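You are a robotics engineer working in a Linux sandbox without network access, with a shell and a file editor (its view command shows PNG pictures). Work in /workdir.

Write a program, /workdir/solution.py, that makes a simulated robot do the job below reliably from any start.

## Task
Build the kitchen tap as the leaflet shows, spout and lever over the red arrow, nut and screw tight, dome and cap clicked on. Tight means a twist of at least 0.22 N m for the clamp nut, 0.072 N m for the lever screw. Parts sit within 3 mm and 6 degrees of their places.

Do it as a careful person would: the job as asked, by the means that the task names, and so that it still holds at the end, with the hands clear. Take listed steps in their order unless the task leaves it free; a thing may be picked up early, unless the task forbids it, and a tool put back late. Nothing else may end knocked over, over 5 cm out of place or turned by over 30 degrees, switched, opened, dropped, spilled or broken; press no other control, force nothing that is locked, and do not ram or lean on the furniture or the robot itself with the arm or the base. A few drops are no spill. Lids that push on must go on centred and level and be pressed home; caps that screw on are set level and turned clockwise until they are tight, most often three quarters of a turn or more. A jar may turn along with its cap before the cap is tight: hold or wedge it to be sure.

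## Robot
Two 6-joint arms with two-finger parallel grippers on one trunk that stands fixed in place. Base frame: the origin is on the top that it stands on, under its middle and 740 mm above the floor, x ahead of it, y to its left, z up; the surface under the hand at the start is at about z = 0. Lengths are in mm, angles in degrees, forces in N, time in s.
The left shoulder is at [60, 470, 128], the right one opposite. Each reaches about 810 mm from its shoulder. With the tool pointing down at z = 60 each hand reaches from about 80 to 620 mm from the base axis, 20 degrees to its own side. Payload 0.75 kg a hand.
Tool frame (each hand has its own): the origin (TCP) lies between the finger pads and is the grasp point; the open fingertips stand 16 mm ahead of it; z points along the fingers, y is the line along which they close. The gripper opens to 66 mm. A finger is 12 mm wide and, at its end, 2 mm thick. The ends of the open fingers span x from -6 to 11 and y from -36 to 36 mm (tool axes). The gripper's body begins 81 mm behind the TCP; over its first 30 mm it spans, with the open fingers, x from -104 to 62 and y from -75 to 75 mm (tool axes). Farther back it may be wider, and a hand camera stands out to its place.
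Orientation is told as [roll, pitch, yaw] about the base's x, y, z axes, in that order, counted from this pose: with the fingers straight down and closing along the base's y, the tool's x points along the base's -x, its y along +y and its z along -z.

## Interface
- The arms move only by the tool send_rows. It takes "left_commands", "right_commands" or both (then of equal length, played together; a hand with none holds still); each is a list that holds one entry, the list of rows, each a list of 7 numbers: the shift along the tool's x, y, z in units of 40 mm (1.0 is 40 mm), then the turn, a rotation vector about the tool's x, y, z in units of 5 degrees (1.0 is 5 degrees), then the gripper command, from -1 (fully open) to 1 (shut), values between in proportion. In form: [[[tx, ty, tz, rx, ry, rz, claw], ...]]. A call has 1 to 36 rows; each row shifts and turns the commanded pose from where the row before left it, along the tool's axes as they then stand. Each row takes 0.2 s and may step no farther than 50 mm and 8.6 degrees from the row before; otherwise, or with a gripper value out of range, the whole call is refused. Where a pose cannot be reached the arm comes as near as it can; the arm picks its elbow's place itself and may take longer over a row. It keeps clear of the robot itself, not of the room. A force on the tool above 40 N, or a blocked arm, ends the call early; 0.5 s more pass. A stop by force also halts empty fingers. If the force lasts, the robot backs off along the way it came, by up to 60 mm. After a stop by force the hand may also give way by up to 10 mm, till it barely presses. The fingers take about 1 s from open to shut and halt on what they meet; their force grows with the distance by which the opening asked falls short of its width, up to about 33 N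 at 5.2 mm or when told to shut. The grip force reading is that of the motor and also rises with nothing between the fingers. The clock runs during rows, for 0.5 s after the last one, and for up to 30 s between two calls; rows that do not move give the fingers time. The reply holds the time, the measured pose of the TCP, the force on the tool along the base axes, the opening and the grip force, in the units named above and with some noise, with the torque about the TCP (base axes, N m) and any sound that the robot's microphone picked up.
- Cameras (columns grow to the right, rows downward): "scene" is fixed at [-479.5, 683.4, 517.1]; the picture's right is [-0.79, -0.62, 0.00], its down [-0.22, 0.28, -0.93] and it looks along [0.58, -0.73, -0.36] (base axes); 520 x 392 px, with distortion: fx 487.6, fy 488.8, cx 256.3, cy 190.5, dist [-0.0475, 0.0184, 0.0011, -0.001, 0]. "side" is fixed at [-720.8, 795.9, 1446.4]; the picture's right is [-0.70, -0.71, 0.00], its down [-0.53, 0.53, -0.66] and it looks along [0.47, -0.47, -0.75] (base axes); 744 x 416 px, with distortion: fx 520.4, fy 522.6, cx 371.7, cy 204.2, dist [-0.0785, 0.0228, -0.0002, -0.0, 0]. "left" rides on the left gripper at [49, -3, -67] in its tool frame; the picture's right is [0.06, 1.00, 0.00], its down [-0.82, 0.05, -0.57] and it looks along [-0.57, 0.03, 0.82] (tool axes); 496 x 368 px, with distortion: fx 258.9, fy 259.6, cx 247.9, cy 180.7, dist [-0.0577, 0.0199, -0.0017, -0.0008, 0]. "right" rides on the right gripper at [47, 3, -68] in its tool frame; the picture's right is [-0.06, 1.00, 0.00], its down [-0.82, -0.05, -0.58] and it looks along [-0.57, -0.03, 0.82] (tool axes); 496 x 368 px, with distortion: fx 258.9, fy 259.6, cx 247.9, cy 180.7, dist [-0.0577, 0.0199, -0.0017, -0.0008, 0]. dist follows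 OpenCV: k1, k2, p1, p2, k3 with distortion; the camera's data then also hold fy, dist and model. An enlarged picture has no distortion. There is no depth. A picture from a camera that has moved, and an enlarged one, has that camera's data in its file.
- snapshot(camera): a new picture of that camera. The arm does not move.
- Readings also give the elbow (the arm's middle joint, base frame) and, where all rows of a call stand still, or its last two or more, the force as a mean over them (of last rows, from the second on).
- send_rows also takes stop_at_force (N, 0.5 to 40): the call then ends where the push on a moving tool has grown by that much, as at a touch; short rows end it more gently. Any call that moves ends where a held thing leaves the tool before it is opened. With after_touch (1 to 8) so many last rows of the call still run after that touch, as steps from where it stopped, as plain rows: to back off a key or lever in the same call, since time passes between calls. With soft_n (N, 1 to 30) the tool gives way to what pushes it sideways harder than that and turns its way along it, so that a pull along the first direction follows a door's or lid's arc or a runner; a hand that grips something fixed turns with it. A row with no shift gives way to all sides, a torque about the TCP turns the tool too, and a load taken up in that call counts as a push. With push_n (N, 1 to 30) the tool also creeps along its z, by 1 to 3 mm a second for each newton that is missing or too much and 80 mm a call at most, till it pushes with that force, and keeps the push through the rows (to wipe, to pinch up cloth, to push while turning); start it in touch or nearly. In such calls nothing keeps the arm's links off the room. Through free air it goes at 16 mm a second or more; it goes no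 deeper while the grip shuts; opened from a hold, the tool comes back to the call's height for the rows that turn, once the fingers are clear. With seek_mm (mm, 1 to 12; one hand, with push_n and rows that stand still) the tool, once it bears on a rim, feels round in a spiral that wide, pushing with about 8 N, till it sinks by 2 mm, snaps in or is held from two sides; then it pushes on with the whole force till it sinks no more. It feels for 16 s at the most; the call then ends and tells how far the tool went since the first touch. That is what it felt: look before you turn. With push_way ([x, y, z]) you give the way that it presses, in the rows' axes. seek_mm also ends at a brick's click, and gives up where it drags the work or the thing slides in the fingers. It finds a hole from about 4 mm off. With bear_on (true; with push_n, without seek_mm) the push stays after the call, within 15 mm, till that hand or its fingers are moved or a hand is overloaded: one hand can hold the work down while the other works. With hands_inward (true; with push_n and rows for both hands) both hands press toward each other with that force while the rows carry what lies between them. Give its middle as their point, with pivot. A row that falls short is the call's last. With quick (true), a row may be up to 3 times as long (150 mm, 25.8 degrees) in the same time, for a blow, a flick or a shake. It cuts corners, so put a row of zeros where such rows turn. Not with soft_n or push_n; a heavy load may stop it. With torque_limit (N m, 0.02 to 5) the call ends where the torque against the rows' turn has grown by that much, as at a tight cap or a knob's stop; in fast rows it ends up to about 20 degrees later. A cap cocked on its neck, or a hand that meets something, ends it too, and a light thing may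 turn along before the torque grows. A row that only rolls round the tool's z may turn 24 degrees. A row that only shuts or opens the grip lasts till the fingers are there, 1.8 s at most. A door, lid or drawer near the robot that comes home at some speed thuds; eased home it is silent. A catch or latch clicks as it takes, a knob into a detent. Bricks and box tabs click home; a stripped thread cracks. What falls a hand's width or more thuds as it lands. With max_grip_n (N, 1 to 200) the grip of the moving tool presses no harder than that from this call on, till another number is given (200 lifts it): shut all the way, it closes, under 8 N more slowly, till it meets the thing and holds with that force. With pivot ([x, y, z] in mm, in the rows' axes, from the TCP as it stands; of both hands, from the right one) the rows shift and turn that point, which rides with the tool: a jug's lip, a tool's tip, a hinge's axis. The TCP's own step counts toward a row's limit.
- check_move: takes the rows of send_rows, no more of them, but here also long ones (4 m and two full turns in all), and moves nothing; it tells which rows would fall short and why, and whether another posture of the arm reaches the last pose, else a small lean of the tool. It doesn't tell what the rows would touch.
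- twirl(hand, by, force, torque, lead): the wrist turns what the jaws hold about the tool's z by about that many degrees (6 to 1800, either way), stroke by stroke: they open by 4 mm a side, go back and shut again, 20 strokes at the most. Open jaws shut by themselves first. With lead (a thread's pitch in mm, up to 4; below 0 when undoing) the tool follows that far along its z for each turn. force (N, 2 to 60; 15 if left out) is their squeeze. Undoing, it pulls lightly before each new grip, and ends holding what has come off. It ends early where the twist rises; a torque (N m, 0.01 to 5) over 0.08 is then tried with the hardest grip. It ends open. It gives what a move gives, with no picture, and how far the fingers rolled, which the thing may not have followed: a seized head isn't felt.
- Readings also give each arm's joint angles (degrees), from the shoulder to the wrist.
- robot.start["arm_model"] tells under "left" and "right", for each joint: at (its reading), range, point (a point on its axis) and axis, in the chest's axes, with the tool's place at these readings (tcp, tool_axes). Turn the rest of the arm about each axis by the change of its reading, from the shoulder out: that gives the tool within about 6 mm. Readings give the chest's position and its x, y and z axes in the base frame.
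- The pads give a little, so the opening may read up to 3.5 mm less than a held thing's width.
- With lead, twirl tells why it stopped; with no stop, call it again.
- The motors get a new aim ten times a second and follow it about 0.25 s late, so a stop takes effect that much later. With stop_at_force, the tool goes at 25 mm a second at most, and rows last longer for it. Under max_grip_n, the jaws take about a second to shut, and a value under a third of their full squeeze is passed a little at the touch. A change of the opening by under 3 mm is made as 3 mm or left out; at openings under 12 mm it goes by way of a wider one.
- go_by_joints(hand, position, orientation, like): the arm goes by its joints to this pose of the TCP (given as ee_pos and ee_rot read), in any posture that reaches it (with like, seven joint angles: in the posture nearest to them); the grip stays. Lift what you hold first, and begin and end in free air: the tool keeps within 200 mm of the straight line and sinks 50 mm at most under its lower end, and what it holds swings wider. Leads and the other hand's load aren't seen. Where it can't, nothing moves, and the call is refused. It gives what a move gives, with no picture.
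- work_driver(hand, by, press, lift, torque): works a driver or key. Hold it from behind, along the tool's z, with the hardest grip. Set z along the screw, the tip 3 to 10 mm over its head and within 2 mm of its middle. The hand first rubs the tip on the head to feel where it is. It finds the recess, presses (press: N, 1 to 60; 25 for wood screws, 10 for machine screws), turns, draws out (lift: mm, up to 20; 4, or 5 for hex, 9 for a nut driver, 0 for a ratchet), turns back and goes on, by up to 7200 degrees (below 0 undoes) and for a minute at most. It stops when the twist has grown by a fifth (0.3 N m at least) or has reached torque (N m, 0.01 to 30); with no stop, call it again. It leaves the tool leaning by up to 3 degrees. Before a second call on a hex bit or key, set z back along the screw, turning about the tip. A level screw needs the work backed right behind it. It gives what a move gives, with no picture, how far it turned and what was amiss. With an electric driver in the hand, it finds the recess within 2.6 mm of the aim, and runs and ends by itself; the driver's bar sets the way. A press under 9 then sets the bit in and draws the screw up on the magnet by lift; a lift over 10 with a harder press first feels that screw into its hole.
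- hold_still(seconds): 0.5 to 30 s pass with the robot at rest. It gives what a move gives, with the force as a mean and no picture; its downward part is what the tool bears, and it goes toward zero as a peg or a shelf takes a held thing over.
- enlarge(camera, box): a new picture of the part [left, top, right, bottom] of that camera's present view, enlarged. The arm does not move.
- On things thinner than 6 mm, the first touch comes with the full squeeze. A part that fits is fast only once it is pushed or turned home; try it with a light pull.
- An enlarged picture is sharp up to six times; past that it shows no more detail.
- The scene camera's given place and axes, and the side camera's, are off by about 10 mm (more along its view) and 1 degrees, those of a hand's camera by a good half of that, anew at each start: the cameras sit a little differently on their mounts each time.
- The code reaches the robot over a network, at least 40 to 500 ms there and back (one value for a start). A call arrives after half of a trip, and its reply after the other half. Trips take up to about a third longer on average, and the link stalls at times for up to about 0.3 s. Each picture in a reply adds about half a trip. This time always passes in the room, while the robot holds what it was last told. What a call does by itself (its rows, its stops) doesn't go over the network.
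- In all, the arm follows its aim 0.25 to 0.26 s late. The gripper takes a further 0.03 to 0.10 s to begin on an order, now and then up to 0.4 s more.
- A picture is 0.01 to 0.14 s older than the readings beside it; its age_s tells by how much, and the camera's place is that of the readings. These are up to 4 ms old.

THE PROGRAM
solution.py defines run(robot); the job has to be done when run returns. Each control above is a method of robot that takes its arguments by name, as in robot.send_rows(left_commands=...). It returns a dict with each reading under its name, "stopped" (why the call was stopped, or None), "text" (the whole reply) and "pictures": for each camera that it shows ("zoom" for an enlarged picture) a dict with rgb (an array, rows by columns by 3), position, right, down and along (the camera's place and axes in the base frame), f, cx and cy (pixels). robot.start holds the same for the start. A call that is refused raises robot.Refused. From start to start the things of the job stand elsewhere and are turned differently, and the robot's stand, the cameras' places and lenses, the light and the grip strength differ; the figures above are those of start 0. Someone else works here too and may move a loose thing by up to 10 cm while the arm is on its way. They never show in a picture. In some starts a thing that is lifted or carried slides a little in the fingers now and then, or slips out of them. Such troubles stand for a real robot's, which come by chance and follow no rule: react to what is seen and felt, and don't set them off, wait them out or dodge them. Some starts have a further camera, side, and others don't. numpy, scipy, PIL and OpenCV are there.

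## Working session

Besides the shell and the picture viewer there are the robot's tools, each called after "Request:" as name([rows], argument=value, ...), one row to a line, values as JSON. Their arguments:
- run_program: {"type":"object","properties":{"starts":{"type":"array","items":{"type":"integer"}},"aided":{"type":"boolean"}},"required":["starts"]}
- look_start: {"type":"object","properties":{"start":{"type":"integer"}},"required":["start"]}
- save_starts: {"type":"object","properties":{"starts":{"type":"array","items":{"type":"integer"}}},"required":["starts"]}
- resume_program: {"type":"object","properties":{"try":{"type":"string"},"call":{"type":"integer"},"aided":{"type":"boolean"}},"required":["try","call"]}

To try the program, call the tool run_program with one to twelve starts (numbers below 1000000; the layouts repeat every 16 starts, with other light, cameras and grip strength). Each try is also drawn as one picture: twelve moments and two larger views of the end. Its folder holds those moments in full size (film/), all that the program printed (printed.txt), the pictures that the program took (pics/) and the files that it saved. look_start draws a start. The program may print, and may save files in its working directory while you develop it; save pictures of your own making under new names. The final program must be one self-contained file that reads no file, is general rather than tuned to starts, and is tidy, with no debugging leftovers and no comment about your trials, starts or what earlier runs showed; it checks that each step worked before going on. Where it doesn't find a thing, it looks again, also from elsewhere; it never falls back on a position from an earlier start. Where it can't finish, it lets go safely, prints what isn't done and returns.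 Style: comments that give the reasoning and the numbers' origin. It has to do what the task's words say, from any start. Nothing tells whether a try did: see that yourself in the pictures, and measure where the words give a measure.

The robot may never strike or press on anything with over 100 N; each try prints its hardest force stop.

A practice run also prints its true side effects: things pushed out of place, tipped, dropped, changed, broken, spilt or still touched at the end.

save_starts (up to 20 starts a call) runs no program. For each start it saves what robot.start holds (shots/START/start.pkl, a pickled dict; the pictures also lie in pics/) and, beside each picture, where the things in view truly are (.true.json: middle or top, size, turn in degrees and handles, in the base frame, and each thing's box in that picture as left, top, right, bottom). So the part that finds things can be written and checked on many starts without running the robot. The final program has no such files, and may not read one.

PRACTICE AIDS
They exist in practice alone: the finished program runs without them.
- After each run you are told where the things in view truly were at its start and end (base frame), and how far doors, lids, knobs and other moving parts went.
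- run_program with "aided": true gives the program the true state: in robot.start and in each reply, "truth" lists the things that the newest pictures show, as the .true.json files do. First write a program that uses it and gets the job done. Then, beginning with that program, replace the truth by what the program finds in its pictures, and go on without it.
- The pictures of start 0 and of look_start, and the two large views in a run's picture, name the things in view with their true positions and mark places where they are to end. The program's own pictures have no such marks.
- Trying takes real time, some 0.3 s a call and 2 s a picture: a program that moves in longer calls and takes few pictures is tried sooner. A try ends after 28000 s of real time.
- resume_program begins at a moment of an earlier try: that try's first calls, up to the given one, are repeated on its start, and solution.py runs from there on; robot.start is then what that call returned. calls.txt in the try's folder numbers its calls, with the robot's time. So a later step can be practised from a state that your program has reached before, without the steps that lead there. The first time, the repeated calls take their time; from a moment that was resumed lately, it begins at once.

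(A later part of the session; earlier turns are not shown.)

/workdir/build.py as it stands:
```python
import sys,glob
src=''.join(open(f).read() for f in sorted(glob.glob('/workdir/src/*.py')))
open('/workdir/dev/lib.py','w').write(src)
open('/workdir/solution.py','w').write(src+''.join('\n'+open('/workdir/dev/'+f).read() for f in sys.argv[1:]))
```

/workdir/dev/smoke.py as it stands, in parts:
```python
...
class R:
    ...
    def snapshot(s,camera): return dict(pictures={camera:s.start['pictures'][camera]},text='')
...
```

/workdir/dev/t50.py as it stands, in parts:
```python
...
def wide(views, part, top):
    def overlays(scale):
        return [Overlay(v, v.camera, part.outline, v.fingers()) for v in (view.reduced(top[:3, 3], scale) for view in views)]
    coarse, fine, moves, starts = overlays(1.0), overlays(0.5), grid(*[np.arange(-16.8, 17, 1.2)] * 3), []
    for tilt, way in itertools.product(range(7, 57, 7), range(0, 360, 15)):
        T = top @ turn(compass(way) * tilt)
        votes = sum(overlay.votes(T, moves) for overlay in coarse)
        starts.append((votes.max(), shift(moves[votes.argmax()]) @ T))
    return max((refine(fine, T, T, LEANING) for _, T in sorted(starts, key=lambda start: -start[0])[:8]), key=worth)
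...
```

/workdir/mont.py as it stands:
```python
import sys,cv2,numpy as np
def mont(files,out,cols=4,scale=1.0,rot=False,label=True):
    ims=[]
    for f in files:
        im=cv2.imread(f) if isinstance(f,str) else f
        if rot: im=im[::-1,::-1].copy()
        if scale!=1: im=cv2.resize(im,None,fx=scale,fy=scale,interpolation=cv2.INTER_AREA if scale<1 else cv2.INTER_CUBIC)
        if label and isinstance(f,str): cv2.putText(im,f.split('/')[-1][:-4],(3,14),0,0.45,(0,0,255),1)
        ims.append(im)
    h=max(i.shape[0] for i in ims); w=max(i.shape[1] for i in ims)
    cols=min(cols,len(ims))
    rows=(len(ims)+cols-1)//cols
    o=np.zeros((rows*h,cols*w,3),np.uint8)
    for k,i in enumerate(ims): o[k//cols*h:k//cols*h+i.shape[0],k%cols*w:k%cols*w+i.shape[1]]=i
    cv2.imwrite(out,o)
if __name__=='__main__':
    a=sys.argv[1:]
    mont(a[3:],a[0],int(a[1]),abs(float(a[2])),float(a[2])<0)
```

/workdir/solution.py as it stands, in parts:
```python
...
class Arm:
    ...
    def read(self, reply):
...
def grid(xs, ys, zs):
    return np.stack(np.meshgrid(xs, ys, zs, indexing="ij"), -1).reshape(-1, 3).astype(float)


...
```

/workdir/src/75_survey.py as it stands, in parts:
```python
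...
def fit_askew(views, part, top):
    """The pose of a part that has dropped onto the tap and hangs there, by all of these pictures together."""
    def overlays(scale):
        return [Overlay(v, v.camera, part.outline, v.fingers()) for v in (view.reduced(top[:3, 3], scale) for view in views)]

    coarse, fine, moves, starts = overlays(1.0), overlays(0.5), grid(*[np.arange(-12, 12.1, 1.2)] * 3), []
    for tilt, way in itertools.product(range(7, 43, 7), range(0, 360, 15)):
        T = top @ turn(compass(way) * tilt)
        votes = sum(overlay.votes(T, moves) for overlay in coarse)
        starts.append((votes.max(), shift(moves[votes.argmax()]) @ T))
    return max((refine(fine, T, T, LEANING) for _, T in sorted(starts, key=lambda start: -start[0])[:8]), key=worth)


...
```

```bash
cd /workdir && export OMP_NUM_THREADS=1 && echo $PYTHONPATH; (timeout 550 python3 dev/t50.py 'runs/078_*' > /tmp/a.txt 2>&1 &) ; timeout 550 python3 dev/t50.py 'runs/077_*' > /tmp/b.txt 2>&1; sleep 5; cat /tmp/a.txt /tmp/b.txt
```

```text
start1 [111, 113, 115] base ring [ -4.7  -1.3 105.5] l32 s0.37 n170 old  l11.7 s0.36 n166) ([330.0, 60.0, 55.0], 69.0, 0, [50.0, 60.0]) 48s
start1 [122, 124, 126] spout [-11.6  12.4 122.5] l41 s0.26 n85 old 4 l44.3 s0.26 n86) ([125.0, 119.0, 19.0], 65.0, 90, [-14.0, 53.0]) 32s
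start1 [210, 212, 214] slip ring [  3.2  12.2 114.8] l53 s0.84 n317 old  l22.1 s0.52 n190) ([334.0, 75.0, 117.0], 147.0, 52, [89.0, 146.0]) 39s
start1 [368, 370, 372] slip ring [  3.3  12.3 115.2] l52 s0.77 n287 old  l44.8 s0.46 n172) ([334.0, 75.0, 117.0], 147.0, 52, [89.0, 146.0]) 38s
start10 [118, 120, 122] slip ring [ -0.2   0.7 103.4] l6 s0.63 n225 old 5 l4.7 s0.56 n205) ([280.0, 10.0, 109.0], -62.0, 2, [106.0, 113.0]) 34s
start10 [188, 190, 192] cap [ -5.9   0.5 163.9] l13 s0.88 n149 old  l13.5 s0.88 n149) ([273.0, 11.0, 170.0], 104.0, 13, [161.0, 178.0]) 16s
start13 [182, 184, 186] cap [  2.3  10.  163.2] l16 s0.88 n149 old  l15.7 s0.88 n149) ([282.0, 22.0, 169.0], 123.0, 16, [160.0, 178.0]) 16s
start14 [118, 120, 122] slip ring [ -0.1  -0.5 104.9] l2 s0.56 n206 old 0 l2.0 s0.52 n192) ([280.0, 10.0, 109.0], 135.0, 2, [106.0, 113.0]) 35s
start14 [157, 159, 161] clamp nut [ -0.8  -0.5 127.2] l22 s0.74 n284 old  l22.3 s0.74 n284) ([277.0, 10.0, 135.0], 43.0, 23, [115.0, 154.0]) 36s
start14 [178, 180, 182] dome [ -1.4   0.7 130.8] l29 s0.91 n364 old  l29.2 s0.91 n364) ([273.0, 14.0, 143.0], 54.0, 30, [117.0, 170.0]) 34s
start14 [196, 198, 200] lever [ -5.1  -2.  138.5] l18 s0.29 n95 old  l40.9 s0.29 n102) ([95.0, 294.0, 9.0], 48.0, 178, [-2.0, 19.0]) 33s
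start14 [286, 288, 290] cap [  0.5   5.1 163.6] l14 s0.89 n151 old  l13.7 s0.89 n151) ([281.0, 17.0, 170.0], -179.0, 15, [162.0, 178.0]) 18s
start2 [127, 129, 131] slip ring [  0.7   0.4 107.6] l19 s0.49 n181 old  l19.2 s0.49 n181) ([336.0, 62.0, 157.0], 135.0, 1, [154.0, 160.0]) 36s
start2 [153, 155, 157] cartridge [-10.5  -0.3 113.8] l42 s0.19 n108 old  l17.0 s0.21 n124) ([340.0, 53.0, 137.0], 58.0, 98, [109.0, 166.0]) 58s
start0 [125, 127, 129] slip ring [ -0.2  -0.2 106.7] l5 s0.58 n213 old 5 l6.0 s0.59 n215) ([230.0, 60.0, 109.0], 120.0, 2, [106.0, 113.0]) 40s
start0 [152, 154, 156] dome [ -0.2  -0.  121.1] l16 s0.94 n369 old  l15.5 s0.94 n369) ([227.0, 60.0, 134.0], -31.0, 16, [112.0, 156.0]) 42s
start0 [196, 198, 200] cap [  0.1   0.  162.3] l1 s0.84 n141 old 9 l0.9 s0.84 n141) ([230.0, 60.0, 169.0], -19.0, 0, [163.0, 174.0]) 16s
start1 [111, 113, 115] base ring [ -4.7  -2.3 103.7] l34 s0.36 n166 old  l13.3 s0.36 n164) ([330.0, 60.0, 55.0], 71.0, 0, [50.0, 60.0]) 46s
start1 [128, 130, 132] slip ring [ -0.3   0.8 117.1] l23 s0.72 n266 old  l23.3 s0.72 n266) ([330.0, 62.0, 120.0], 136.0, 24, [104.0, 137.0]) 38s
start1 [145, 147, 149] cartridge [ -1.5   1.  120.1] l22 s0.70 n402 old  l22.5 s0.70 n402) ([339.0, 56.0, 150.0], 72.0, 23, [113.0, 188.0]) 55s
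start1 [166, 168, 170] clamp nut [ -2.4   1.5 116.8] l5 s0.30 n114 old 8 l4.8 s0.30 n114) ([193.0, 117.0, 7.0], 151.0, 0, [0.0, 14.0]) 38s
start1 [192, 194, 196] dome [  0.    0.3 122.6] l17 s0.89 n368 old  l17.1 s0.89 n368) ([330.0, 64.0, 135.0], -28.0, 18, [112.0, 158.0]) 38s
start1 [251, 253, 255] cap [  2.   -7.2 163.7] l15 s0.91 n155 old  l15.0 s0.91 n155) ([332.0, 52.0, 170.0], 123.0, 14, [161.0, 178.0]) 15s
start12 [121, 123, 125] slip ring [ -0.6   0.2 117.3] l21 s0.71 n263 old  l21.2 s0.71 n263) ([279.0, 11.0, 120.0], -30.0, 22, [108.0, 133.0]) 34s
start12 [135, 137, 139] cartridge [ -3.5   4.3 103.8] l15 s0.27 n152 old  l14.6 s0.28 n160) ([444.0, 165.0, 18.0], -2.0, 90, [-5.0, 41.0]) 55s
start12 [205, 207, 209] dome [  0.   -0.3 121.2] l15 s0.90 n363 old  l15.1 s0.90 n363) ([281.0, 13.0, 134.0], -149.0, 16, [112.0, 156.0]) 38s
start12 [222, 224, 226] lever [ -7.8  -1.5 139.2] l25 s0.33 n108 old  l25.3 s0.33 n108) ([126.0, 72.0, 9.0], 11.0, 178, [-2.0, 19.0]) 35s
start12 [336, 338, 340] cap [  3.4  -7.9 150.1] l10 s0.37 n64 old .3 l9.6 s0.37 n64) ([125.0, 17.0, 5.0], -6.0, 180, [0.0, 11.0]) 17s
start13 [213, 215, 217] cap [ -1.4   4.7 163.8] l13 s0.87 n147 old  l12.7 s0.87 n147) ([278.0, 16.0, 170.0], 58.0, 15, [161.0, 179.0]) 17s
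```

```bash
cd /workdir && export OMP_NUM_THREADS=1 && python3 - <<'EOF'
f='src/75_survey.py'; s=open(f).read()
s=s.replace("grid(*[np.arange(-12, 12.1, 1.2)] * 3), []","grid(*[np.arange(-16.8, 17, 1.2)] * 3), []").replace("range(7, 43, 7), range(0, 360, 15)","range(7, 57, 7), range(0, 360, 15)")
open(f,'w').write(s)
EOF
python3 build.py && cp solution.py dev/clean_v6.py.txt && rm -rf dev/src_v6 && cp -r src dev/src_v6 && python3 -c "import ast;ast.parse(open('solution.py').read())" && python3 -c "import solution" && wc solution.py && awk 'length>125{print FILENAME": "FNR": "length}' solution.py; grep -n -i -E "print\(|open\(|truth|debug|trial|start [0-9]|\brun [0-9]|TODO|pickle|save" solution.py; python3 -m pyflakes solution.py 2>&1 | head; diff <(cat dev/clean_v5.py.txt) solution.py
```

```text
  2526  16902 129818 solution.py
1377:            for first in range(0, len(cubes), 50000):  # in batches, to save memory
2525:        print("On the way: " + "; ".join(f"{setback} ({count}x)" for setback, count in setbacks.items()))
2526:    print("Not done: " + "; ".join(faults) if faults else f"The tap is built; {borne}.")
python3.13: No module named pyflakes
615a616,622
>     def votes(self, T, moves):
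>         """The outline's score after each of these small moves in space."""
>         _, at, normals, _ = self.lay(T)
>         steps = self.view.project(T[:3, 3] + moves) - self.view.project(T[:3, 3])
>         columns, rows = np.round(at[:, None] + steps).astype(int).clip(0, self.view.size - 1).T
>         return self.edge_maps[direction_of(normals), rows, columns].sum(1) - len(at) / 4
> 
932a940,945
> def level_with_top(part):
>     """The part's height when its underside is level with the top of the tap as built before it."""
>     tops = [other.seat + other.corners[:, 2].max() for other in before(part) if other is not SPOUT]
>     return max(tops + [BODY_TOP]) - part.corners[:, 2].min()
> 
> 
1621a1635,1647
> def fit_askew(views, part, top):
>     """The pose of a part that has dropped onto the tap and hangs there, by all of these pictures together."""
>     def overlays(scale):
>         return [Overlay(v, v.camera, part.outline, v.fingers()) for v in (view.reduced(top[:3, 3], scale) for view in views)]
> 
>     coarse, fine, moves, starts = overlays(1.0), overlays(0.5), grid(*[np.arange(-16.8, 17, 1.2)] * 3), []
>     for tilt, way in itertools.product(range(7, 57, 7), range(0, 360, 15)):
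>         T = top @ turn(compass(way) * tilt)
>         votes = sum(overlay.votes(T, moves) for overlay in coarse)
>         starts.append((votes.max(), shift(moves[votes.argmax()]) @ T))
>     return max((refine(fine, T, T, LEANING) for _, T in sorted(starts, key=lambda start: -start[0])[:8]), key=worth)
> 
> 
1663,1664c1689,1693
<         T = self.places.get(part)
<         return T is not None and np.linalg.norm((T - self.stand)[:2, 3]) < 5 and T[2, 3] > SLAB_TOP - 3
---
>         """Whether a part sits straight on the tap, at its seat or on its way there."""
>         if part not in self.places:
>             return False
>         off = inv(self.home(part)) @ self.places[part]
>         return math.hypot(*off[:2, 3]) < 5 and abs(off[2, 3]) < 35 and lean(off) < 9
1797,1798c1826,1828
<         if (part is CARTRIDGE or part.toppled(T)) and (seen := with_heading(view, part, self.places[part])) is not None:
<             self.places[part] = seen
---
>         if fit.count > 20 and (part is CARTRIDGE or part.toppled(T)):  # enough of it shows to tell its way round
>             seen = with_heading(view, part, self.places[part])
>             self.places[part] = self.places[part] if seen is None else seen
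1907,1911d1936
<     def level_with_top(self, part):
<         """The part's height when its underside is level with the top of the tap as built before it."""
<         tops = [other.seat + other.corners[:, 2].max() for other in before(part) if other is not SPOUT]
<         return max(tops + [BODY_TOP]) - part.corners[:, 2].min()
< 
1913c1938
<         rise = self.level_with_top(part) + 10 - part.seat
---
>         rise = level_with_top(part) + 10 - part.seat
2033c2058
<         """Measure how the part sits in the fingers; it may have slid or swung. Tells whether that showed."""
---
>         """Measure how the part sits in the fingers; it may have slid or swung. Returns how well that showed, or 0."""
2038c2063
<             return False
---
>             return 0
2046,2051c2071,2076
<         sure = fit.share > 0.5 and fit.count > 25
<         if sure:
<             was, now = (apply(P, Z * part.waist) - view.camera[:3, 3] for P in (T, fit.pose))
<             back = (unit(now) * np.linalg.norm(was) - now) * (part is SCREW)  # too small to show its distance
<             arm.held = inv(arm.tool) @ shift(back) @ same_way(part, fit.pose, T)
<         return sure
---
>         if fit.share <= 0.5 or fit.count <= 25:
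>             return 0
>         was, now = (apply(P, Z * part.waist) - view.camera[:3, 3] for P in (T, fit.pose))
>         back = (unit(now) * np.linalg.norm(was) - now) * (part is SCREW)  # too small to show its distance
>         arm.held = inv(arm.tool) @ shift(back) @ same_way(part, fit.pose, T)
>         return fit.share
2101a2127
> SURE_SHARE = 0.57  # where a part is missing, the tap's own edges still match up to half of its outline
2119a2146,2148
>         lost = part in self.last_seen and part not in self.places
>         if lost and math.dist(self.last_seen[part][:2], self.stand[:2, 3]) < 50:
>             self.seek_on_tap(part)
2144c2173
<         arm, top, foot = self.fitter, self.level_with_top(part), Z * part.corners[:, 2].min()
---
>         arm, top, foot = self.fitter, level_with_top(part), Z * part.corners[:, 2].min()
2147a2177,2178
>             if arm.width < part.span / 2:
>                 raise Trouble(f"the {part.name} came out of the fingers")
2154a2186
>         least = 0.62 if part is SCREW and self.failures < 3 else 0.5  # a screw that leans by 10 degrees matches less
2160c2192
<             sure = self.check_hold(arm)
---
>             match = self.check_hold(arm)
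2162c2194
<             if not (self.check_hold(arm) or sure):
---
>             if max(match, self.check_hold(arm)) < least:
2279c2311
<         """The screw's pose on the tap, by a touch on its head; in pictures its mirror image misleads."""
---
>         """The screw's pose on the tap or None, by a touch on its head; in pictures its mirror image misleads."""
2290,2292c2322,2323
<                 self.places[SCREW] = shift(Z * proud) @ self.home(SCREW)
<                 return shift(Z * proud)
<         self.lose(SCREW, "is not in the lever")
---
>                 return shift(Z * proud) @ self.home(SCREW)
>         return None
2300c2331
<                 above = max(self.level_with_top(part) - height, self.places[part][2, 3]) - part.seat
---
>                 above = max(level_with_top(part) - height, self.places[part][2, 3]) - part.seat
2326,2327c2357,2358
<     def measure(self, part):
<         """Look at the tap from the side, where heights show, for the part's pose on it."""
---
>     def find_straight(self, part, least=SURE_SHARE):
>         """The pose of a part that sits straight on the tap, or None. Its height shows best from the side."""
2335,2338c2366,2395
<             if fit.share > 0.4 and fit.pose[2, 3] > part.seat - 3:  # any lower, it is the part beneath
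<                 self.places[part] = same_way(part, fit.pose, home)
<                 return inv(home) @ self.places[part]
<         self.lose(part, "is not on the tap")
---
>             if fit.share > least and fit.pose[2, 3] > part.seat - 3:  # any lower, it is the part beneath
>                 return same_way(part, fit.pose, home)
>         return None
> 
>     def find_askew(self, part):
>         """The pose of a part that hangs on the tap's top, or None."""
>         if part is SCREW:  # it is too small to tell from the tap's own edges
>             return None
>         arm, top = self.fitter, self.stand @ shift(Z * (part.entry - 5))
>         arm.opening = FULL_OPENING
>         views = [arm.look(apply(top, part.mark / 2 + Z * 5), 45) for _ in self.tour(arm, top[:3, 3], (200,), (-10, 5), 3)]
>         if views and (fit := fit_askew(views, part, top)).share > SURE_SHARE and fit.pose[2, 3] > part.seat - 3:
>             return fit.pose
>         return None
> 
>     def seek_on_tap(self, part):
>         """A part that was lost over the tap may have caught on its top, or have fallen into place."""
>         self.places[part] = self.home(part)  # so that the arm keeps clear of it meanwhile
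>         for find in (self.find_askew, self.find_straight):
>             if (T := find(part)) is not None:
>                 self.places[part] = T
>                 return
>         self.forget(part)
> 
>     def measure(self, part):
>         """How a part stands off its home. As it is known to be on the tap, a poorer match will do."""
>         if (T := self.find_straight(part, 0.4)) is None:
>             self.lose(part, "is not on the tap")
>         self.places[part] = T
>         return inv(self.home(part)) @ T
2381a2439
>         self.need(part)
2408,2409d2465
<                 if math.dist(self.last_seen[part][:2], self.stand[:2, 3]) < 15:  # it may have fallen into place
<                     self.places[part] = self.home(part)
```

Request:
run_program(starts=[264,265,266,267,268,269,270,271,272,273], aided=false)

```text
start 264: the program ran to its end; ended at 1545 s after 1105 calls; force stops 0; side effects: none; picture: runs/079_start264/film.png
truly, at the start (base frame, mm): base ring middle [185.0, 371.0, 5.0], turned -116.0 degrees; tap spout middle [333.0, 209.0, 28.0], turned 90.0 degrees; slip ring middle [215.0, 270.0, 15.0], turned -90.0 degrees; tap cartridge middle [161.0, 48.0, 33.0], turned 1.0 degrees; tap lever middle [263.0, -418.0, 7.0], turned 121.0 degrees; clamp nut middle [282.0, -297.0, 7.0], turned -177.0 degrees; dome cover middle [118.0, -219.0, 12.0], turned -14.0 degrees; lever screw middle [276.0, -121.0, 3.0], turned -121.0 degrees; lever cap middle [222.0, -132.0, 5.0], turned 86.0 degrees; cross screwdriver middle [409.0, -235.0, 106.0], turned 92.0 degrees; leaflet middle [577.0, 125.0, 133.0], turned -81.0 degrees
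truly, at the end (base frame, mm): base ring middle [280.0, 10.0, 55.0], turned -146.0 degrees; tap spout middle [279.0, 94.0, 101.0], turned -89.0 degrees; slip ring middle [280.0, 11.0, 109.0], turned -52.0 degrees; tap cartridge middle [280.0, 9.0, 124.0], turned -93.0 degrees; tap lever middle [280.0, 43.0, 153.0], turned -89.0 degrees; clamp nut middle [280.0, 10.0, 122.0], turned 137.0 degrees; dome cover middle [280.0, 10.0, 124.0], turned 164.0 degrees; lever screw middle [280.0, 10.0, 157.0], turned -157.0 degrees; lever cap middle [280.0, 10.0, 167.0], turned 161.0 degrees; cross screwdriver middle [409.0, -235.0, 106.0], turned 92.0 degrees
On the way: the dome is not where it was (1x)
The tap is built; the clamp nut bore 0.344 N m and the screw bore 0.094 N m.

start 265: the program ran to its end; ended at 1372 s after 1051 calls; force stops 0; side effects: none; picture: runs/079_start265/film.png
truly, at the start (base frame, mm): base ring middle [292.0, 344.0, 5.0], turned -173.0 degrees; tap spout middle [343.0, 175.0, 28.0], turned 99.0 degrees; slip ring middle [210.0, 318.0, 15.0], turned -96.0 degrees; tap cartridge middle [132.0, 116.0, 33.0], turned 13.0 degrees; tap lever middle [260.0, -262.0, 7.0], turned 161.0 degrees; clamp nut middle [175.0, -65.0, 7.0], turned -102.0 degrees; dome cover middle [155.0, -220.0, 12.0], turned 180.0 degrees; lever screw middle [113.0, 9.0, 3.0], turned -95.0 degrees; lever cap middle [493.0, -64.0, 5.0], turned -9.0 degrees; cross screwdriver middle [409.0, -184.0, 106.0], turned 92.0 degrees; leaflet middle [550.0, 300.0, 133.0], turned -81.0 degrees
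truly, at the end (base frame, mm): base ring middle [280.0, 60.0, 55.0], turned -97.0 degrees; tap spout middle [280.0, 144.0, 101.0], turned -90.0 degrees; slip ring middle [280.0, 61.0, 109.0], turned -65.0 degrees; tap cartridge middle [280.0, 59.0, 124.0], turned -94.0 degrees; tap lever middle [280.0, 94.0, 153.0], turned -89.0 degrees; clamp nut middle [280.0, 60.0, 122.0], turned 15.0 degrees; dome cover middle [280.0, 60.0, 124.0], turned -161.0 degrees; lever cap middle [280.0, 60.0, 167.0], turned -16.0 degrees; cross screwdriver middle [409.0, -184.0, 106.0], turned 92.0 degrees; leaflet middle [550.0, 300.0, 133.0], turned -81.0 degrees
On the way: the spout has turned (1x)
The tap is built; the clamp nut bore 0.384 N m and the screw bore 0.109 N m.

start 266: the program ran to its end; ended at 1424 s after 1119 calls; force stops 0; side effects: none; picture: runs/079_start266/film.png
truly, at the start (base frame, mm): base ring middle [82.0, 176.0, 5.0], turned -64.0 degrees; tap spout middle [417.0, 39.0, 28.0], turned 97.0 degrees; slip ring middle [215.0, 270.0, 15.0], turned -90.0 degrees; tap cartridge middle [303.0, -216.0, 33.0], turned 23.0 degrees; tap lever middle [49.0, -270.0, 7.0], turned -100.0 degrees; clamp nut middle [72.0, -114.0, 7.0], turned 96.0 degrees; dome cover middle [503.0, -299.0, 12.0], turned -162.0 degrees; lever screw middle [306.0, -267.0, 3.0], turned -46.0 degrees; lever cap middle [357.0, -112.0, 5.0], turned -165.0 degrees; cross screwdriver middle [409.0, -234.0, 106.0], turned 92.0 degrees; leaflet middle [606.0, 30.0, 133.0], turned -93.0 degrees
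truly, at the end (base frame, mm): base ring middle [280.0, 10.0, 55.0], turned 158.0 degrees; tap spout middle [280.0, 94.0, 101.0], turned -90.0 degrees; slip ring middle [280.0, 11.0, 109.0], turned 119.0 degrees; tap cartridge middle [280.0, 9.0, 124.0], turned -91.0 degrees; tap lever middle [281.0, 44.0, 153.0], turned -91.0 degrees; clamp nut middle [280.0, 10.0, 122.0], turned -133.0 degrees; dome cover middle [280.0, 10.0, 124.0], turned -53.0 degrees; lever screw middle [280.0, 10.0, 157.0], turned -48.0 degrees; lever cap middle [280.0, 11.0, 167.0], turned -85.0 degrees; cross screwdriver middle [409.0, -234.0, 106.0], turned 92.0 degrees
On the way: the fingers slid off the screw (2x)
The tap is built; the clamp nut bore 0.328 N m and the screw bore 0.104 N m.

start 267: the program ran to its end; ended at 1772 s after 1610 calls; force stops 0; side effects: none; picture: runs/079_start267/film.png
truly, at the start (base frame, mm): base ring middle [137.0, 196.0, 5.0], turned 18.0 degrees; tap spout middle [280.0, 373.0, 43.0], turned -114.0 degrees; slip ring middle [165.0, 320.0, 15.0], turned -90.0 degrees; tap cartridge middle [328.0, 216.0, 33.0], turned -160.0 degrees; tap lever middle [94.0, -293.0, 7.0], turned 159.0 degrees; clamp nut middle [341.0, 22.0, 7.0], turned 124.0 degrees; dome cover middle [100.0, -11.0, 12.0], turned -22.0 degrees; lever screw middle [448.0, -108.0, 3.0], turned 2.0 degrees; lever cap middle [520.0, -71.0, 5.0], turned -133.0 degrees; cross screwdriver middle [359.0, -184.0, 106.0], turned 92.0 degrees; leaflet middle [531.0, 196.0, 133.0], turned -84.0 degrees
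truly, at the end (base frame, mm): base ring middle [230.0, 60.0, 55.0], turned -125.0 degrees; tap spout middle [230.0, 144.0, 101.0], turned -90.0 degrees; slip ring middle [230.0, 61.0, 109.0], turned 105.0 degrees; tap cartridge middle [230.0, 59.0, 124.0], turned -90.0 degrees; tap lever middle [229.0, 94.0, 153.0], turned -89.0 degrees; clamp nut middle [230.0, 60.0, 122.0], turned 75.0 degrees; dome cover middle [230.0, 60.0, 124.0], turned -50.0 degrees; lever cap middle [230.0, 60.0, 167.0], turned -133.0 degrees; cross screwdriver middle [359.0, -184.0, 106.0], turned 92.0 degrees; leaflet middle [531.0, 196.0, 133.0], turned -84.0 degrees
On the way: the spout has turned (1x); the clamp nut is not between the fingers (1x); the screw does not find its way on (1x)
The tap is built; the clamp nut bore 0.344 N m and the screw bore 0.082 N m.

start 268: the program ran to its end; ended at 1962 s after 1208 calls; force stops 0; side effects: none; picture: runs/079_start268/film.png
truly, at the start (base frame, mm): base ring middle [155.0, 192.0, 5.0], turned 0.0 degrees; tap spout middle [340.0, 263.0, 43.0], turned -90.0 degrees; slip ring middle [215.0, 270.0, 15.0], turned -90.0 degrees; tap cartridge middle [426.0, 117.0, 33.0], turned 22.0 degrees; tap lever middle [397.0, -16.0, 7.0], turned 29.0 degrees; clamp nut middle [366.0, -356.0, 7.0], turned -152.0 degrees; dome cover middle [217.0, -118.0, 12.0], turned 3.0 degrees; lever screw middle [195.0, -7.0, 3.0], turned 70.0 degrees; lever cap middle [345.0, -255.0, 5.0], turned -147.0 degrees; cross screwdriver middle [409.0, -234.0, 106.0], turned 92.0 degrees; leaflet middle [596.0, 130.0, 133.0], turned -83.0 degrees
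truly, at the end (base frame, mm): base ring middle [280.0, 10.0, 55.0], turned -150.0 degrees; tap spout middle [278.0, 94.0, 101.0], turned -89.0 degrees; slip ring middle [280.0, 11.0, 109.0], turned -45.0 degrees; tap cartridge middle [280.0, 9.0, 124.0], turned -93.0 degrees; tap lever middle [281.0, 44.0, 153.0], turned -91.0 degrees; clamp nut middle [280.0, 10.0, 122.0], turned -14.0 degrees; dome cover middle [280.0, 10.0, 124.0], turned 32.0 degrees; lever cap middle [280.0, 10.0, 167.0], turned 162.0 degrees; cross screwdriver middle [409.0, -234.0, 106.0], turned 92.0 degrees
The tap is built; the clamp nut bore 0.405 N m and the screw bore 0.094 N m.

start 269: the program ran to its end; ended at 2123 s after 1343 calls; force stops 0; side effects: none; picture: runs/079_start269/film.png
truly, at the start (base frame, mm): base ring middle [297.0, 250.0, 5.0], turned 124.0 degrees; tap spout middle [400.0, 134.0, 28.0], turned 97.0 degrees; slip ring middle [215.0, 270.0, 15.0], turned -90.0 degrees; tap cartridge middle [483.0, -234.0, 33.0], turned 167.0 degrees; tap lever middle [298.0, -121.0, 9.0], turned 133.0 degrees; clamp nut middle [513.0, -104.0, 7.0], turned -47.0 degrees; dome cover middle [168.0, -186.0, 12.0], turned 150.0 degrees; lever cap middle [224.0, -369.0, 5.0], turned -132.0 degrees; cross screwdriver middle [409.0, -235.0, 106.0], turned 92.0 degrees; leaflet middle [580.0, 179.0, 133.0], turned -97.0 degrees
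truly, at the end (base frame, mm): base ring middle [280.0, 11.0, 55.0], turned -104.0 degrees; tap spout middle [280.0, 94.0, 101.0], turned -90.0 degrees; slip ring middle [280.0, 11.0, 109.0], turned 105.0 degrees; tap cartridge middle [280.0, 9.0, 124.0], turned -92.0 degrees; tap lever middle [281.0, 44.0, 153.0], turned -91.0 degrees; clamp nut middle [280.0, 10.0, 122.0], turned -133.0 degrees; dome cover middle [280.0, 10.0, 124.0], turned -151.0 degrees; lever cap middle [280.0, 10.0, 167.0], turned -101.0 degrees; cross screwdriver middle [409.0, -235.0, 106.0], turned 92.0 degrees; leaflet middle [580.0, 179.0, 133.0], turned -97.0 degrees
On the way: the fingers slid off the screw (1x)
The tap is built; the clamp nut bore 0.342 N m and the screw bore 0.088 N m.

start 270: the program ran to its end; ended at 1550 s after 1300 calls; force stops 0; side effects: none; picture: runs/079_start270/film.png
truly, at the start (base frame, mm): base ring middle [154.0, 236.0, 5.0], turned -32.0 degrees; tap spout middle [400.0, 183.0, 28.0], turned 83.0 degrees; slip ring middle [215.0, 270.0, 15.0], turned -90.0 degrees; tap cartridge middle [166.0, -90.0, 33.0], turned 78.0 degrees; tap lever middle [317.0, -387.0, 7.0], turned 74.0 degrees; clamp nut middle [359.0, 25.0, 7.0], turned -128.0 degrees; dome cover middle [246.0, -144.0, 12.0], turned -114.0 degrees; lever cap middle [402.0, -53.0, 5.0], turned -5.0 degrees; cross screwdriver middle [409.0, -234.0, 106.0], turned 92.0 degrees; leaflet middle [604.0, 63.0, 133.0], turned -93.0 degrees
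truly, at the end (base frame, mm): base ring middle [280.0, 10.0, 55.0], turned 81.0 degrees; tap spout middle [282.0, 94.0, 101.0], turned -91.0 degrees; slip ring middle [280.0, 11.0, 109.0], turned -45.0 degrees; tap cartridge middle [280.0, 9.0, 124.0], turned -90.0 degrees; tap lever middle [280.0, 44.0, 153.0], turned -90.0 degrees; clamp nut middle [280.0, 10.0, 122.0], turned -134.0 degrees; dome cover middle [280.0, 10.0, 124.0], turned -3.0 degrees; lever cap middle [280.0, 11.0, 167.0], turned 6.0 degrees; cross screwdriver middle [409.0, -234.0, 106.0], turned 92.0 degrees
On the way: the screw does not find its way on (1x)
The tap is built; the clamp nut bore 0.344 N m and the screw bore 0.122 N m.

start 271: the program ran to its end; ended at 1668 s after 1190 calls; force stops 0; side effects: none; picture: runs/079_start271/film.png
truly, at the start (base frame, mm): base ring middle [379.0, 204.0, 5.0], turned 154.0 degrees; tap spout middle [63.0, 210.0, 28.0], turned -124.0 degrees; slip ring middle [215.0, 270.0, 15.0], turned -90.0 degrees; tap cartridge middle [476.0, -57.0, 33.0], turned 79.0 degrees; tap lever middle [452.0, -377.0, 7.0], turned 178.0 degrees; clamp nut middle [377.0, -58.0, 7.0], turned -143.0 degrees; dome cover middle [184.0, -150.0, 12.0], turned -42.0 degrees; lever screw middle [345.0, -210.0, 3.0], turned -63.0 degrees; lever cap middle [218.0, -428.0, 5.0], turned -45.0 degrees; cross screwdriver middle [409.0, -235.0, 106.0], turned 92.0 degrees; leaflet middle [611.0, 25.0, 133.0], turned -90.0 degrees
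truly, at the end (base frame, mm): base ring middle [280.0, 9.0, 55.0], turned -27.0 degrees; tap spout middle [280.0, 93.0, 102.0], turned -90.0 degrees; slip ring middle [280.0, 10.0, 109.0], turned -51.0 degrees; tap cartridge middle [280.0, 8.0, 124.0], turned -94.0 degrees; tap lever middle [280.0, 43.0, 153.0], turned -89.0 degrees; clamp nut middle [280.0, 10.0, 122.0], turned -102.0 degrees; dome cover middle [280.0, 10.0, 124.0], turned -38.0 degrees; lever screw middle [280.0, 10.0, 157.0], turned 38.0 degrees; lever cap middle [280.0, 10.0, 167.0], turned -1.0 degrees; cross screwdriver middle [409.0, -235.0, 106.0], turned 92.0 degrees
On the way: the spout has turned (1x)
The tap is built; the clamp nut bore 0.348 N m and the screw bore 0.105 N m.

start 272: the program ran to its end; ended at 1261 s after 921 calls; force stops 0; side effects: none; picture: runs/079_start272/film.png
truly, at the start (base frame, mm): base ring middle [141.0, 1.0, 5.0], turned -170.0 degrees; tap spout middle [290.0, 313.0, 43.0], turned -90.0 degrees; slip ring middle [165.0, 322.0, 15.0], turned -89.0 degrees; tap cartridge middle [228.0, -172.0, 33.0], turned -131.0 degrees; tap lever middle [315.0, -24.0, 7.0], turned -67.0 degrees; clamp nut middle [339.0, 98.0, 7.0], turned 77.0 degrees; dome cover middle [39.0, -275.0, 12.0], turned 120.0 degrees; lever screw middle [152.0, 98.0, 4.0], turned -6.0 degrees; lever cap middle [241.0, -255.0, 5.0], turned 145.0 degrees; cross screwdriver middle [359.0, -185.0, 106.0], turned 92.0 degrees; leaflet middle [508.0, 69.0, 133.0], turned -84.0 degrees
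truly, at the end (base frame, mm): base ring middle [229.0, 60.0, 55.0], turned 98.0 degrees; tap spout middle [231.0, 144.0, 101.0], turned -90.0 degrees; slip ring middle [230.0, 61.0, 109.0], turned -56.0 degrees; tap cartridge middle [230.0, 58.0, 124.0], turned -90.0 degrees; tap lever middle [229.0, 94.0, 153.0], turned -89.0 degrees; clamp nut middle [230.0, 60.0, 122.0], turned 17.0 degrees; dome cover middle [230.0, 60.0, 124.0], turned 167.0 degrees; lever screw middle [230.0, 60.0, 157.0], turned -128.0 degrees; lever cap middle [230.0, 60.0, 167.0], turned 178.0 degrees; cross screwdriver middle [359.0, -185.0, 106.0], turned 92.0 degrees
On the way: the spout has turned (1x)
The tap is built; the clamp nut bore 0.358 N m and the screw bore 0.105 N m.

start 273: the program ran to its end; ended at 1590 s after 1263 calls; force stops 0; side effects: none; picture: runs/079_start273/film.png
truly, at the start (base frame, mm): base ring middle [449.0, 60.0, 5.0], turned -21.0 degrees; tap spout middle [414.0, 252.0, 28.0], turned 42.0 degrees; slip ring middle [265.0, 320.0, 15.0], turned -90.0 degrees; tap cartridge middle [244.0, -265.0, 33.0], turned 59.0 degrees; tap lever middle [430.0, -74.0, 7.0], turned 36.0 degrees; clamp nut middle [355.0, -299.0, 7.0], turned -101.0 degrees; dome cover middle [86.0, -201.0, 12.0], turned 132.0 degrees; lever cap middle [319.0, -86.0, 5.0], turned -43.0 degrees; cross screwdriver middle [459.0, -184.0, 106.0], turned 92.0 degrees; leaflet middle [651.0, 108.0, 133.0], turned -91.0 degrees
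truly, at the end (base frame, mm): base ring middle [330.0, 60.0, 55.0], turned -19.0 degrees; tap spout middle [328.0, 143.0, 101.0], turned -89.0 degrees; slip ring middle [331.0, 60.0, 110.0], turned -35.0 degrees; tap cartridge middle [330.0, 59.0, 124.0], turned -90.0 degrees; tap lever middle [330.0, 94.0, 153.0], turned -90.0 degrees; clamp nut middle [330.0, 60.0, 122.0], turned -102.0 degrees; dome cover middle [330.0, 60.0, 124.0], turned 30.0 degrees; lever cap middle [330.0, 61.0, 167.0], turned -55.0 degrees; cross screwdriver middle [459.0, -184.0, 106.0], turned 92.0 degrees
On the way: the base ring slipped out of the fingers (1x); the base ring is not between the fingers (1x)
The tap is built; the clamp nut bore 0.330 N m and the screw bore 0.087 N m.
```

```bash
cd /workdir; cmp solution.py dev/clean_v6.py.txt && echo same; ls runs/079_start267; head -5 runs/079_start267/calls.txt; for r in runs/079_start*; do echo "== $r"; grep -o -i -E "click[a-z]*|thud[a-z]*|crack[a-z]*|left the tool|blocked" $r/calls.txt | sort | uniq -c | tr '\n' ';'; echo; ls $r/pics | wc -l; done; cat dev/pm.py
```

```text
same
calls.txt
film
film.png
pics
printed.txt
solution.py
1 0.8 s go_by_joints
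2 3.7 s send_rows
3 4.5 s go_by_joints
4 7.2 s send_rows
5 7.3 s enlarge
== runs/079_start264

356
== runs/079_start265

358
== runs/079_start266

360
== runs/079_start267

702
== runs/079_start268

346
== runs/079_start269

358
== runs/079_start270

420
== runs/079_start271

352
== runs/079_start272

336
== runs/079_start273

384
"""pm.py RUN cols scale idx.. : own pictures of a clean run -> v/a.png"""
import glob,os,cv2,sys
sys.path.insert(0,'dev')
from mont import mont
run='runs/'+sys.argv[1]
fs=sorted([f for f in glob.glob(run+'/pics/*.png') if not os.path.basename(f).startswith('000')],key=lambda f:int(os.path.basename(f).split('_')[0]))
calls=[l.split() for l in open(run+'/calls.txt') if 'enlarge' in l]
ims=[]
for i in map(int,sys.argv[4:]):
    im=cv2.resize(cv2.imread(fs[i]),(496,368)); cv2.putText(im,f'{i} #{calls[i][0]} {calls[i][1]}s',(3,20),0,.7,(0,0,255),2); ims.append(im)
mont(ims,'v/a.png',int(sys.argv[2]),float(sys.argv[3]))
```

View /workdir/runs/079_start267/film.png

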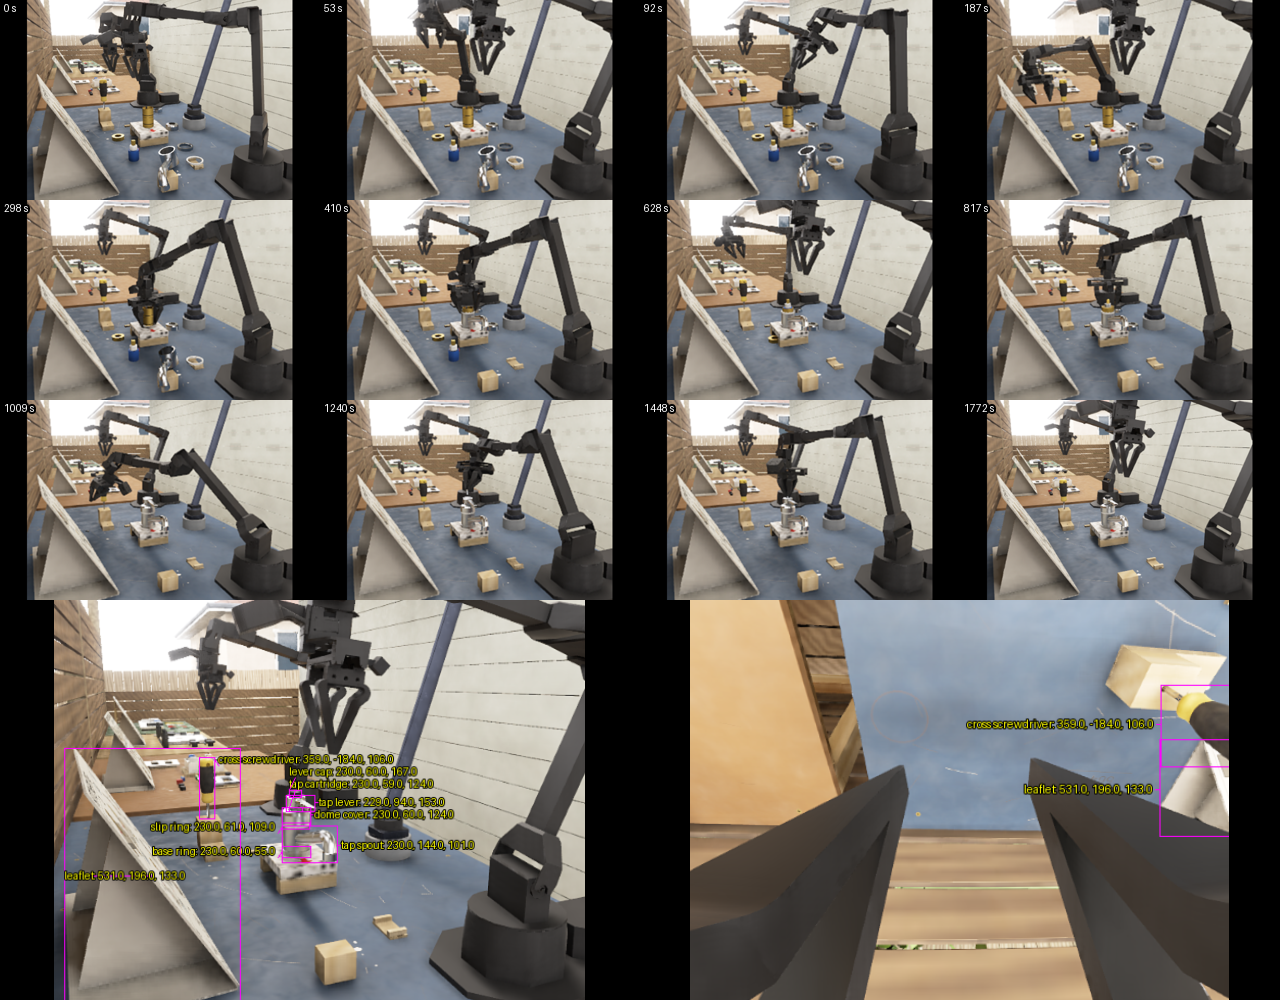

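```bash
cd /workdir && cat > dev/t51.py <<'EOF'
import glob,os,cv2,sys
sys.path.insert(0,'dev')
from mont import mont
ims=[]
for s in (265,267,268,269,270,273):
    run=f'runs/079_start{s}'
    fs=sorted([f for f in glob.glob(run+'/pics/*.png') if not os.path.basename(f).startswith('000')],key=lambda f:int(os.path.basename(f).split('_')[0]))
    for i in range(len(fs)-14,len(fs)):
        im=cv2.resize(cv2.imread(fs[i]),(496,368)); cv2.putText(im,f'{s} {i}',(3,40),0,1.4,(0,0,255),3); ims.append(im)
mont(ims,'v/a.png',14,0.27)
EOF
python3 dev/t51.py
```

```text
(no output)
```

View /workdir/v/a.png

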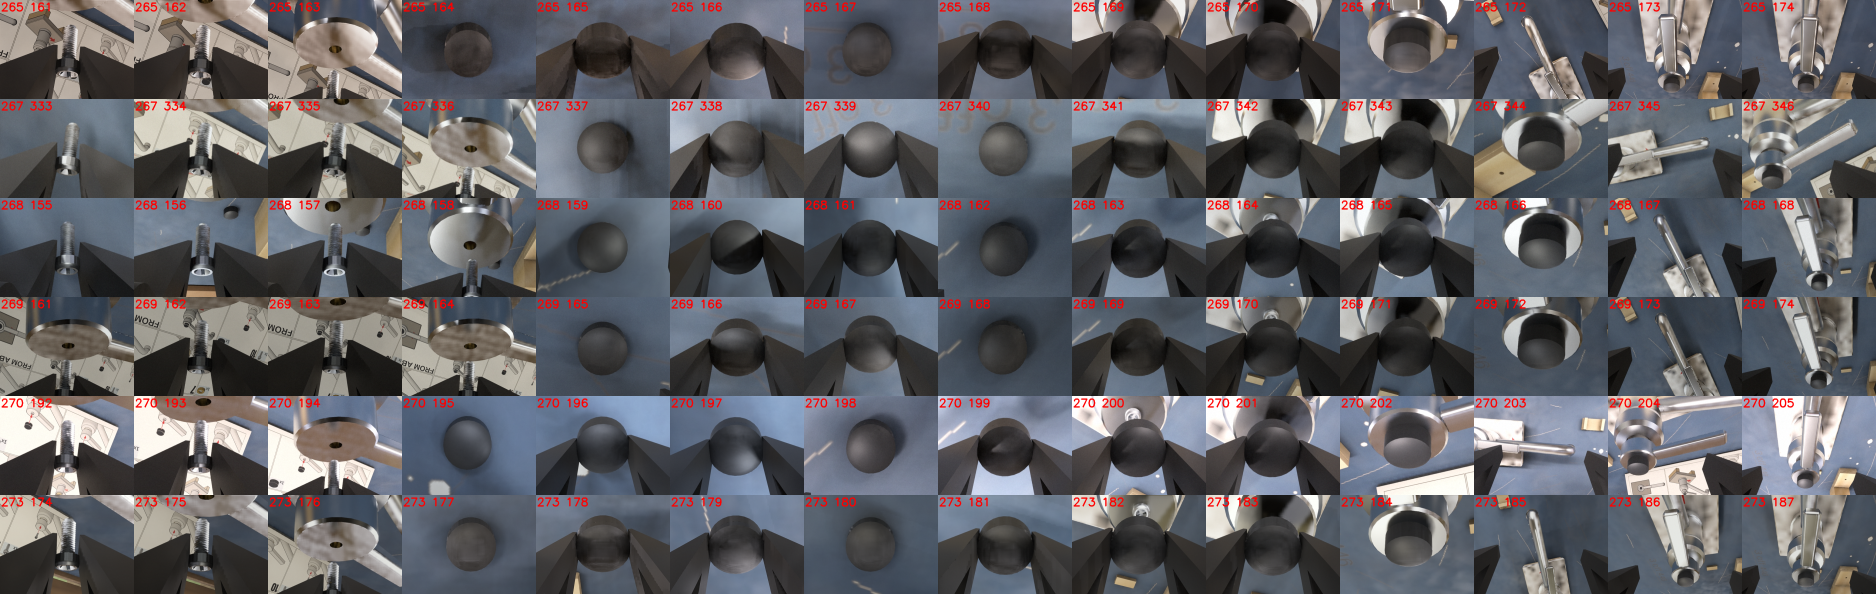

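```bash
cd /workdir; grep enlarge runs/079_start265/calls.txt | sed -n '164,172p'; grep enlarge runs/079_start267/calls.txt | sed -n '337,345p'; for s in 265 267; do n=$(grep enlarge runs/079_start$s/calls.txt | tail -11 | head -1 | cut -d' ' -f1); sed -n "$((n-22)),${n}p" runs/079_start$s/calls.txt | tr '\n' ';'; echo; done
cat > solution.py <<'EOF'
def run(robot):
    for cam in ("left", "right", "scene"):
        r = robot.snapshot(camera=cam)
        print(cam, [t for t in r.get("truth", []) if "lever screw" in str(t)])
EOF
```

```text
728 952.8 s enlarge
959 1246.3 s enlarge
970 1258.6 s enlarge
972 1265.2 s enlarge
987 1289.2 s enlarge
997 1300.5 s enlarge
999 1307.7 s enlarge
1003 1311.0 s enlarge
1020 1330.0 s enlarge
1127 1243.0 s enlarge
1547 1684.7 s enlarge
1556 1694.5 s enlarge
1558 1702.0 s enlarge
1573 1725.0 s enlarge
1582 1735.2 s enlarge
1584 1741.8 s enlarge
1586 1743.2 s enlarge
1605 1763.3 s enlarge
937 1220.8 s send_rows;938 1221.7 s send_rows;939 1222.6 s send_rows;940 1223.4 s send_rows;941 1224.3 s send_rows;942 1225.3 s send_rows;943 1226.1 s send_rows;944 1227.0 s send_rows;945 1227.8 s send_rows;946 1228.7 s send_rows;947 1229.6 s send_rows;948 1230.5 s send_rows;949 1231.3 s send_rows;950 1232.2 s send_rows;951 1233.1 s send_rows;952 1233.9 s send_rows;953 1234.9 s send_rows;954 1236.1 s send_rows;955 1237.6 s send_rows;956 1241.2 s send_rows;957 1242.0 s go_by_joints;958 1246.1 s send_rows;959 1246.3 s enlarge;
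1105 1212.3 s send_rows;1106 1213.1 s send_rows;1107 1213.9 s send_rows;1108 1216.2 s send_rows;1109 1218.0 s send_rows;1110 1220.0 s send_rows;1111 1220.2 s enlarge;1112 1222.3 s send_rows;1113 1223.4 s send_rows;1114 1224.2 s send_rows;1115 1225.0 s send_rows;1116 1225.8 s send_rows;1117 1226.6 s send_rows;1118 1228.2 s send_rows;1119 1229.8 s send_rows;1120 1229.9 s enlarge;1121 1238.0 s send_rows;1122 1240.3 s send_rows;1123 1240.5 s enlarge;1124 1241.7 s send_rows;1125 1242.7 s send_rows;1126 1242.8 s enlarge;1127 1243.0 s enlarge;
```

Request:
resume_program(try="079_start265", call=956, aided=true)

```text
start 265: the program ran to its end; ended at 1242 s after 3 calls; force stops 0; side effects: none; picture: runs/080_start265/film.png
truly, at the start (base frame, mm): base ring middle [292.0, 344.0, 5.0], turned -173.0 degrees; tap spout middle [343.0, 175.0, 28.0], turned 99.0 degrees; slip ring middle [210.0, 318.0, 15.0], turned -96.0 degrees; tap cartridge middle [132.0, 116.0, 33.0], turned 13.0 degrees; tap lever middle [260.0, -262.0, 7.0], turned 161.0 degrees; clamp nut middle [175.0, -65.0, 7.0], turned -102.0 degrees; dome cover middle [155.0, -220.0, 12.0], turned 180.0 degrees; lever screw middle [113.0, 9.0, 3.0], turned -95.0 degrees; lever cap middle [493.0, -64.0, 5.0], turned -9.0 degrees; cross screwdriver middle [409.0, -184.0, 106.0], turned 92.0 degrees; leaflet middle [550.0, 300.0, 133.0], turned -81.0 degrees
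truly, at the end (base frame, mm): base ring middle [280.0, 60.0, 55.0], turned -97.0 degrees; tap spout middle [280.0, 144.0, 101.0], turned -90.0 degrees; slip ring middle [280.0, 61.0, 109.0], turned -65.0 degrees; tap cartridge middle [280.0, 59.0, 124.0], turned -89.0 degrees; tap lever middle [277.0, 93.0, 153.0], turned -84.0 degrees; clamp nut middle [280.0, 60.0, 122.0], turned 17.0 degrees; dome cover middle [280.0, 60.0, 124.0], turned -161.0 degrees; lever cap middle [493.0, -64.0, 5.0], turned -9.0 degrees; cross screwdriver middle [409.0, -184.0, 106.0], turned 92.0 degrees; leaflet middle [550.0, 300.0, 133.0], turned -81.0 degrees
left [{'name': 'lever screw', 'centre': [280.0, 60.0, 157.0], 'size': [9.0, 9.0, 18.0], 'yaw': -149.0, 'tilt': 0, 'foot_top_z': [148.0, 166.0]}]
right [{'name': 'lever screw', 'centre': [280.0, 60.0, 157.0], 'size': [9.0, 9.0, 18.0], 'yaw': -149.0, 'tilt': 0, 'foot_top_z': [148.0, 166.0]}]
scene []
```

Request:
resume_program(try="079_start267", call=1544, aided=true)

```text
start 267: the program ran to its end; ended at 1680 s after 3 calls; force stops 0; side effects: none; picture: runs/081_start267/film.png
truly, at the start (base frame, mm): base ring middle [137.0, 196.0, 5.0], turned 18.0 degrees; tap spout middle [280.0, 373.0, 43.0], turned -114.0 degrees; slip ring middle [165.0, 320.0, 15.0], turned -90.0 degrees; tap cartridge middle [328.0, 216.0, 33.0], turned -160.0 degrees; tap lever middle [94.0, -293.0, 7.0], turned 159.0 degrees; clamp nut middle [341.0, 22.0, 7.0], turned 124.0 degrees; dome cover middle [100.0, -11.0, 12.0], turned -22.0 degrees; lever screw middle [448.0, -108.0, 3.0], turned 2.0 degrees; lever cap middle [520.0, -71.0, 5.0], turned -133.0 degrees; cross screwdriver middle [359.0, -184.0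, 106.0], turned 92.0 degrees; leaflet middle [531.0, 196.0, 133.0], turned -84.0 degrees
truly, at the end (base frame, mm): base ring middle [230.0, 60.0, 55.0], turned -125.0 degrees; tap spout middle [230.0, 144.0, 101.0], turned -90.0 degrees; slip ring middle [230.0, 61.0, 109.0], turned 105.0 degrees; tap cartridge middle [230.0, 59.0, 124.0], turned -90.0 degrees; tap lever middle [229.0, 94.0, 153.0], turned -89.0 degrees; clamp nut middle [230.0, 60.0, 122.0], turned 75.0 degrees; dome cover middle [230.0, 60.0, 124.0], turned -50.0 degrees; lever cap middle [520.0, -71.0, 5.0], turned -133.0 degrees; cross screwdriver middle [359.0, -184.0, 106.0], turned 92.0 degrees; leaflet middle [531.0, 196.0, 133.0], turned -84.0 degrees
left [{'name': 'lever screw', 'centre': [230.0, 60.0, 157.0], 'size': [9.0, 9.0, 18.0], 'yaw': -138.0, 'tilt': 0, 'foot_top_z': [148.0, 166.0]}]
right [{'name': 'lever screw', 'centre': [230.0, 60.0, 157.0], 'size': [9.0, 9.0, 18.0], 'yaw': -138.0, 'tilt': 0, 'foot_top_z': [148.0, 166.0]}]
scene []
```

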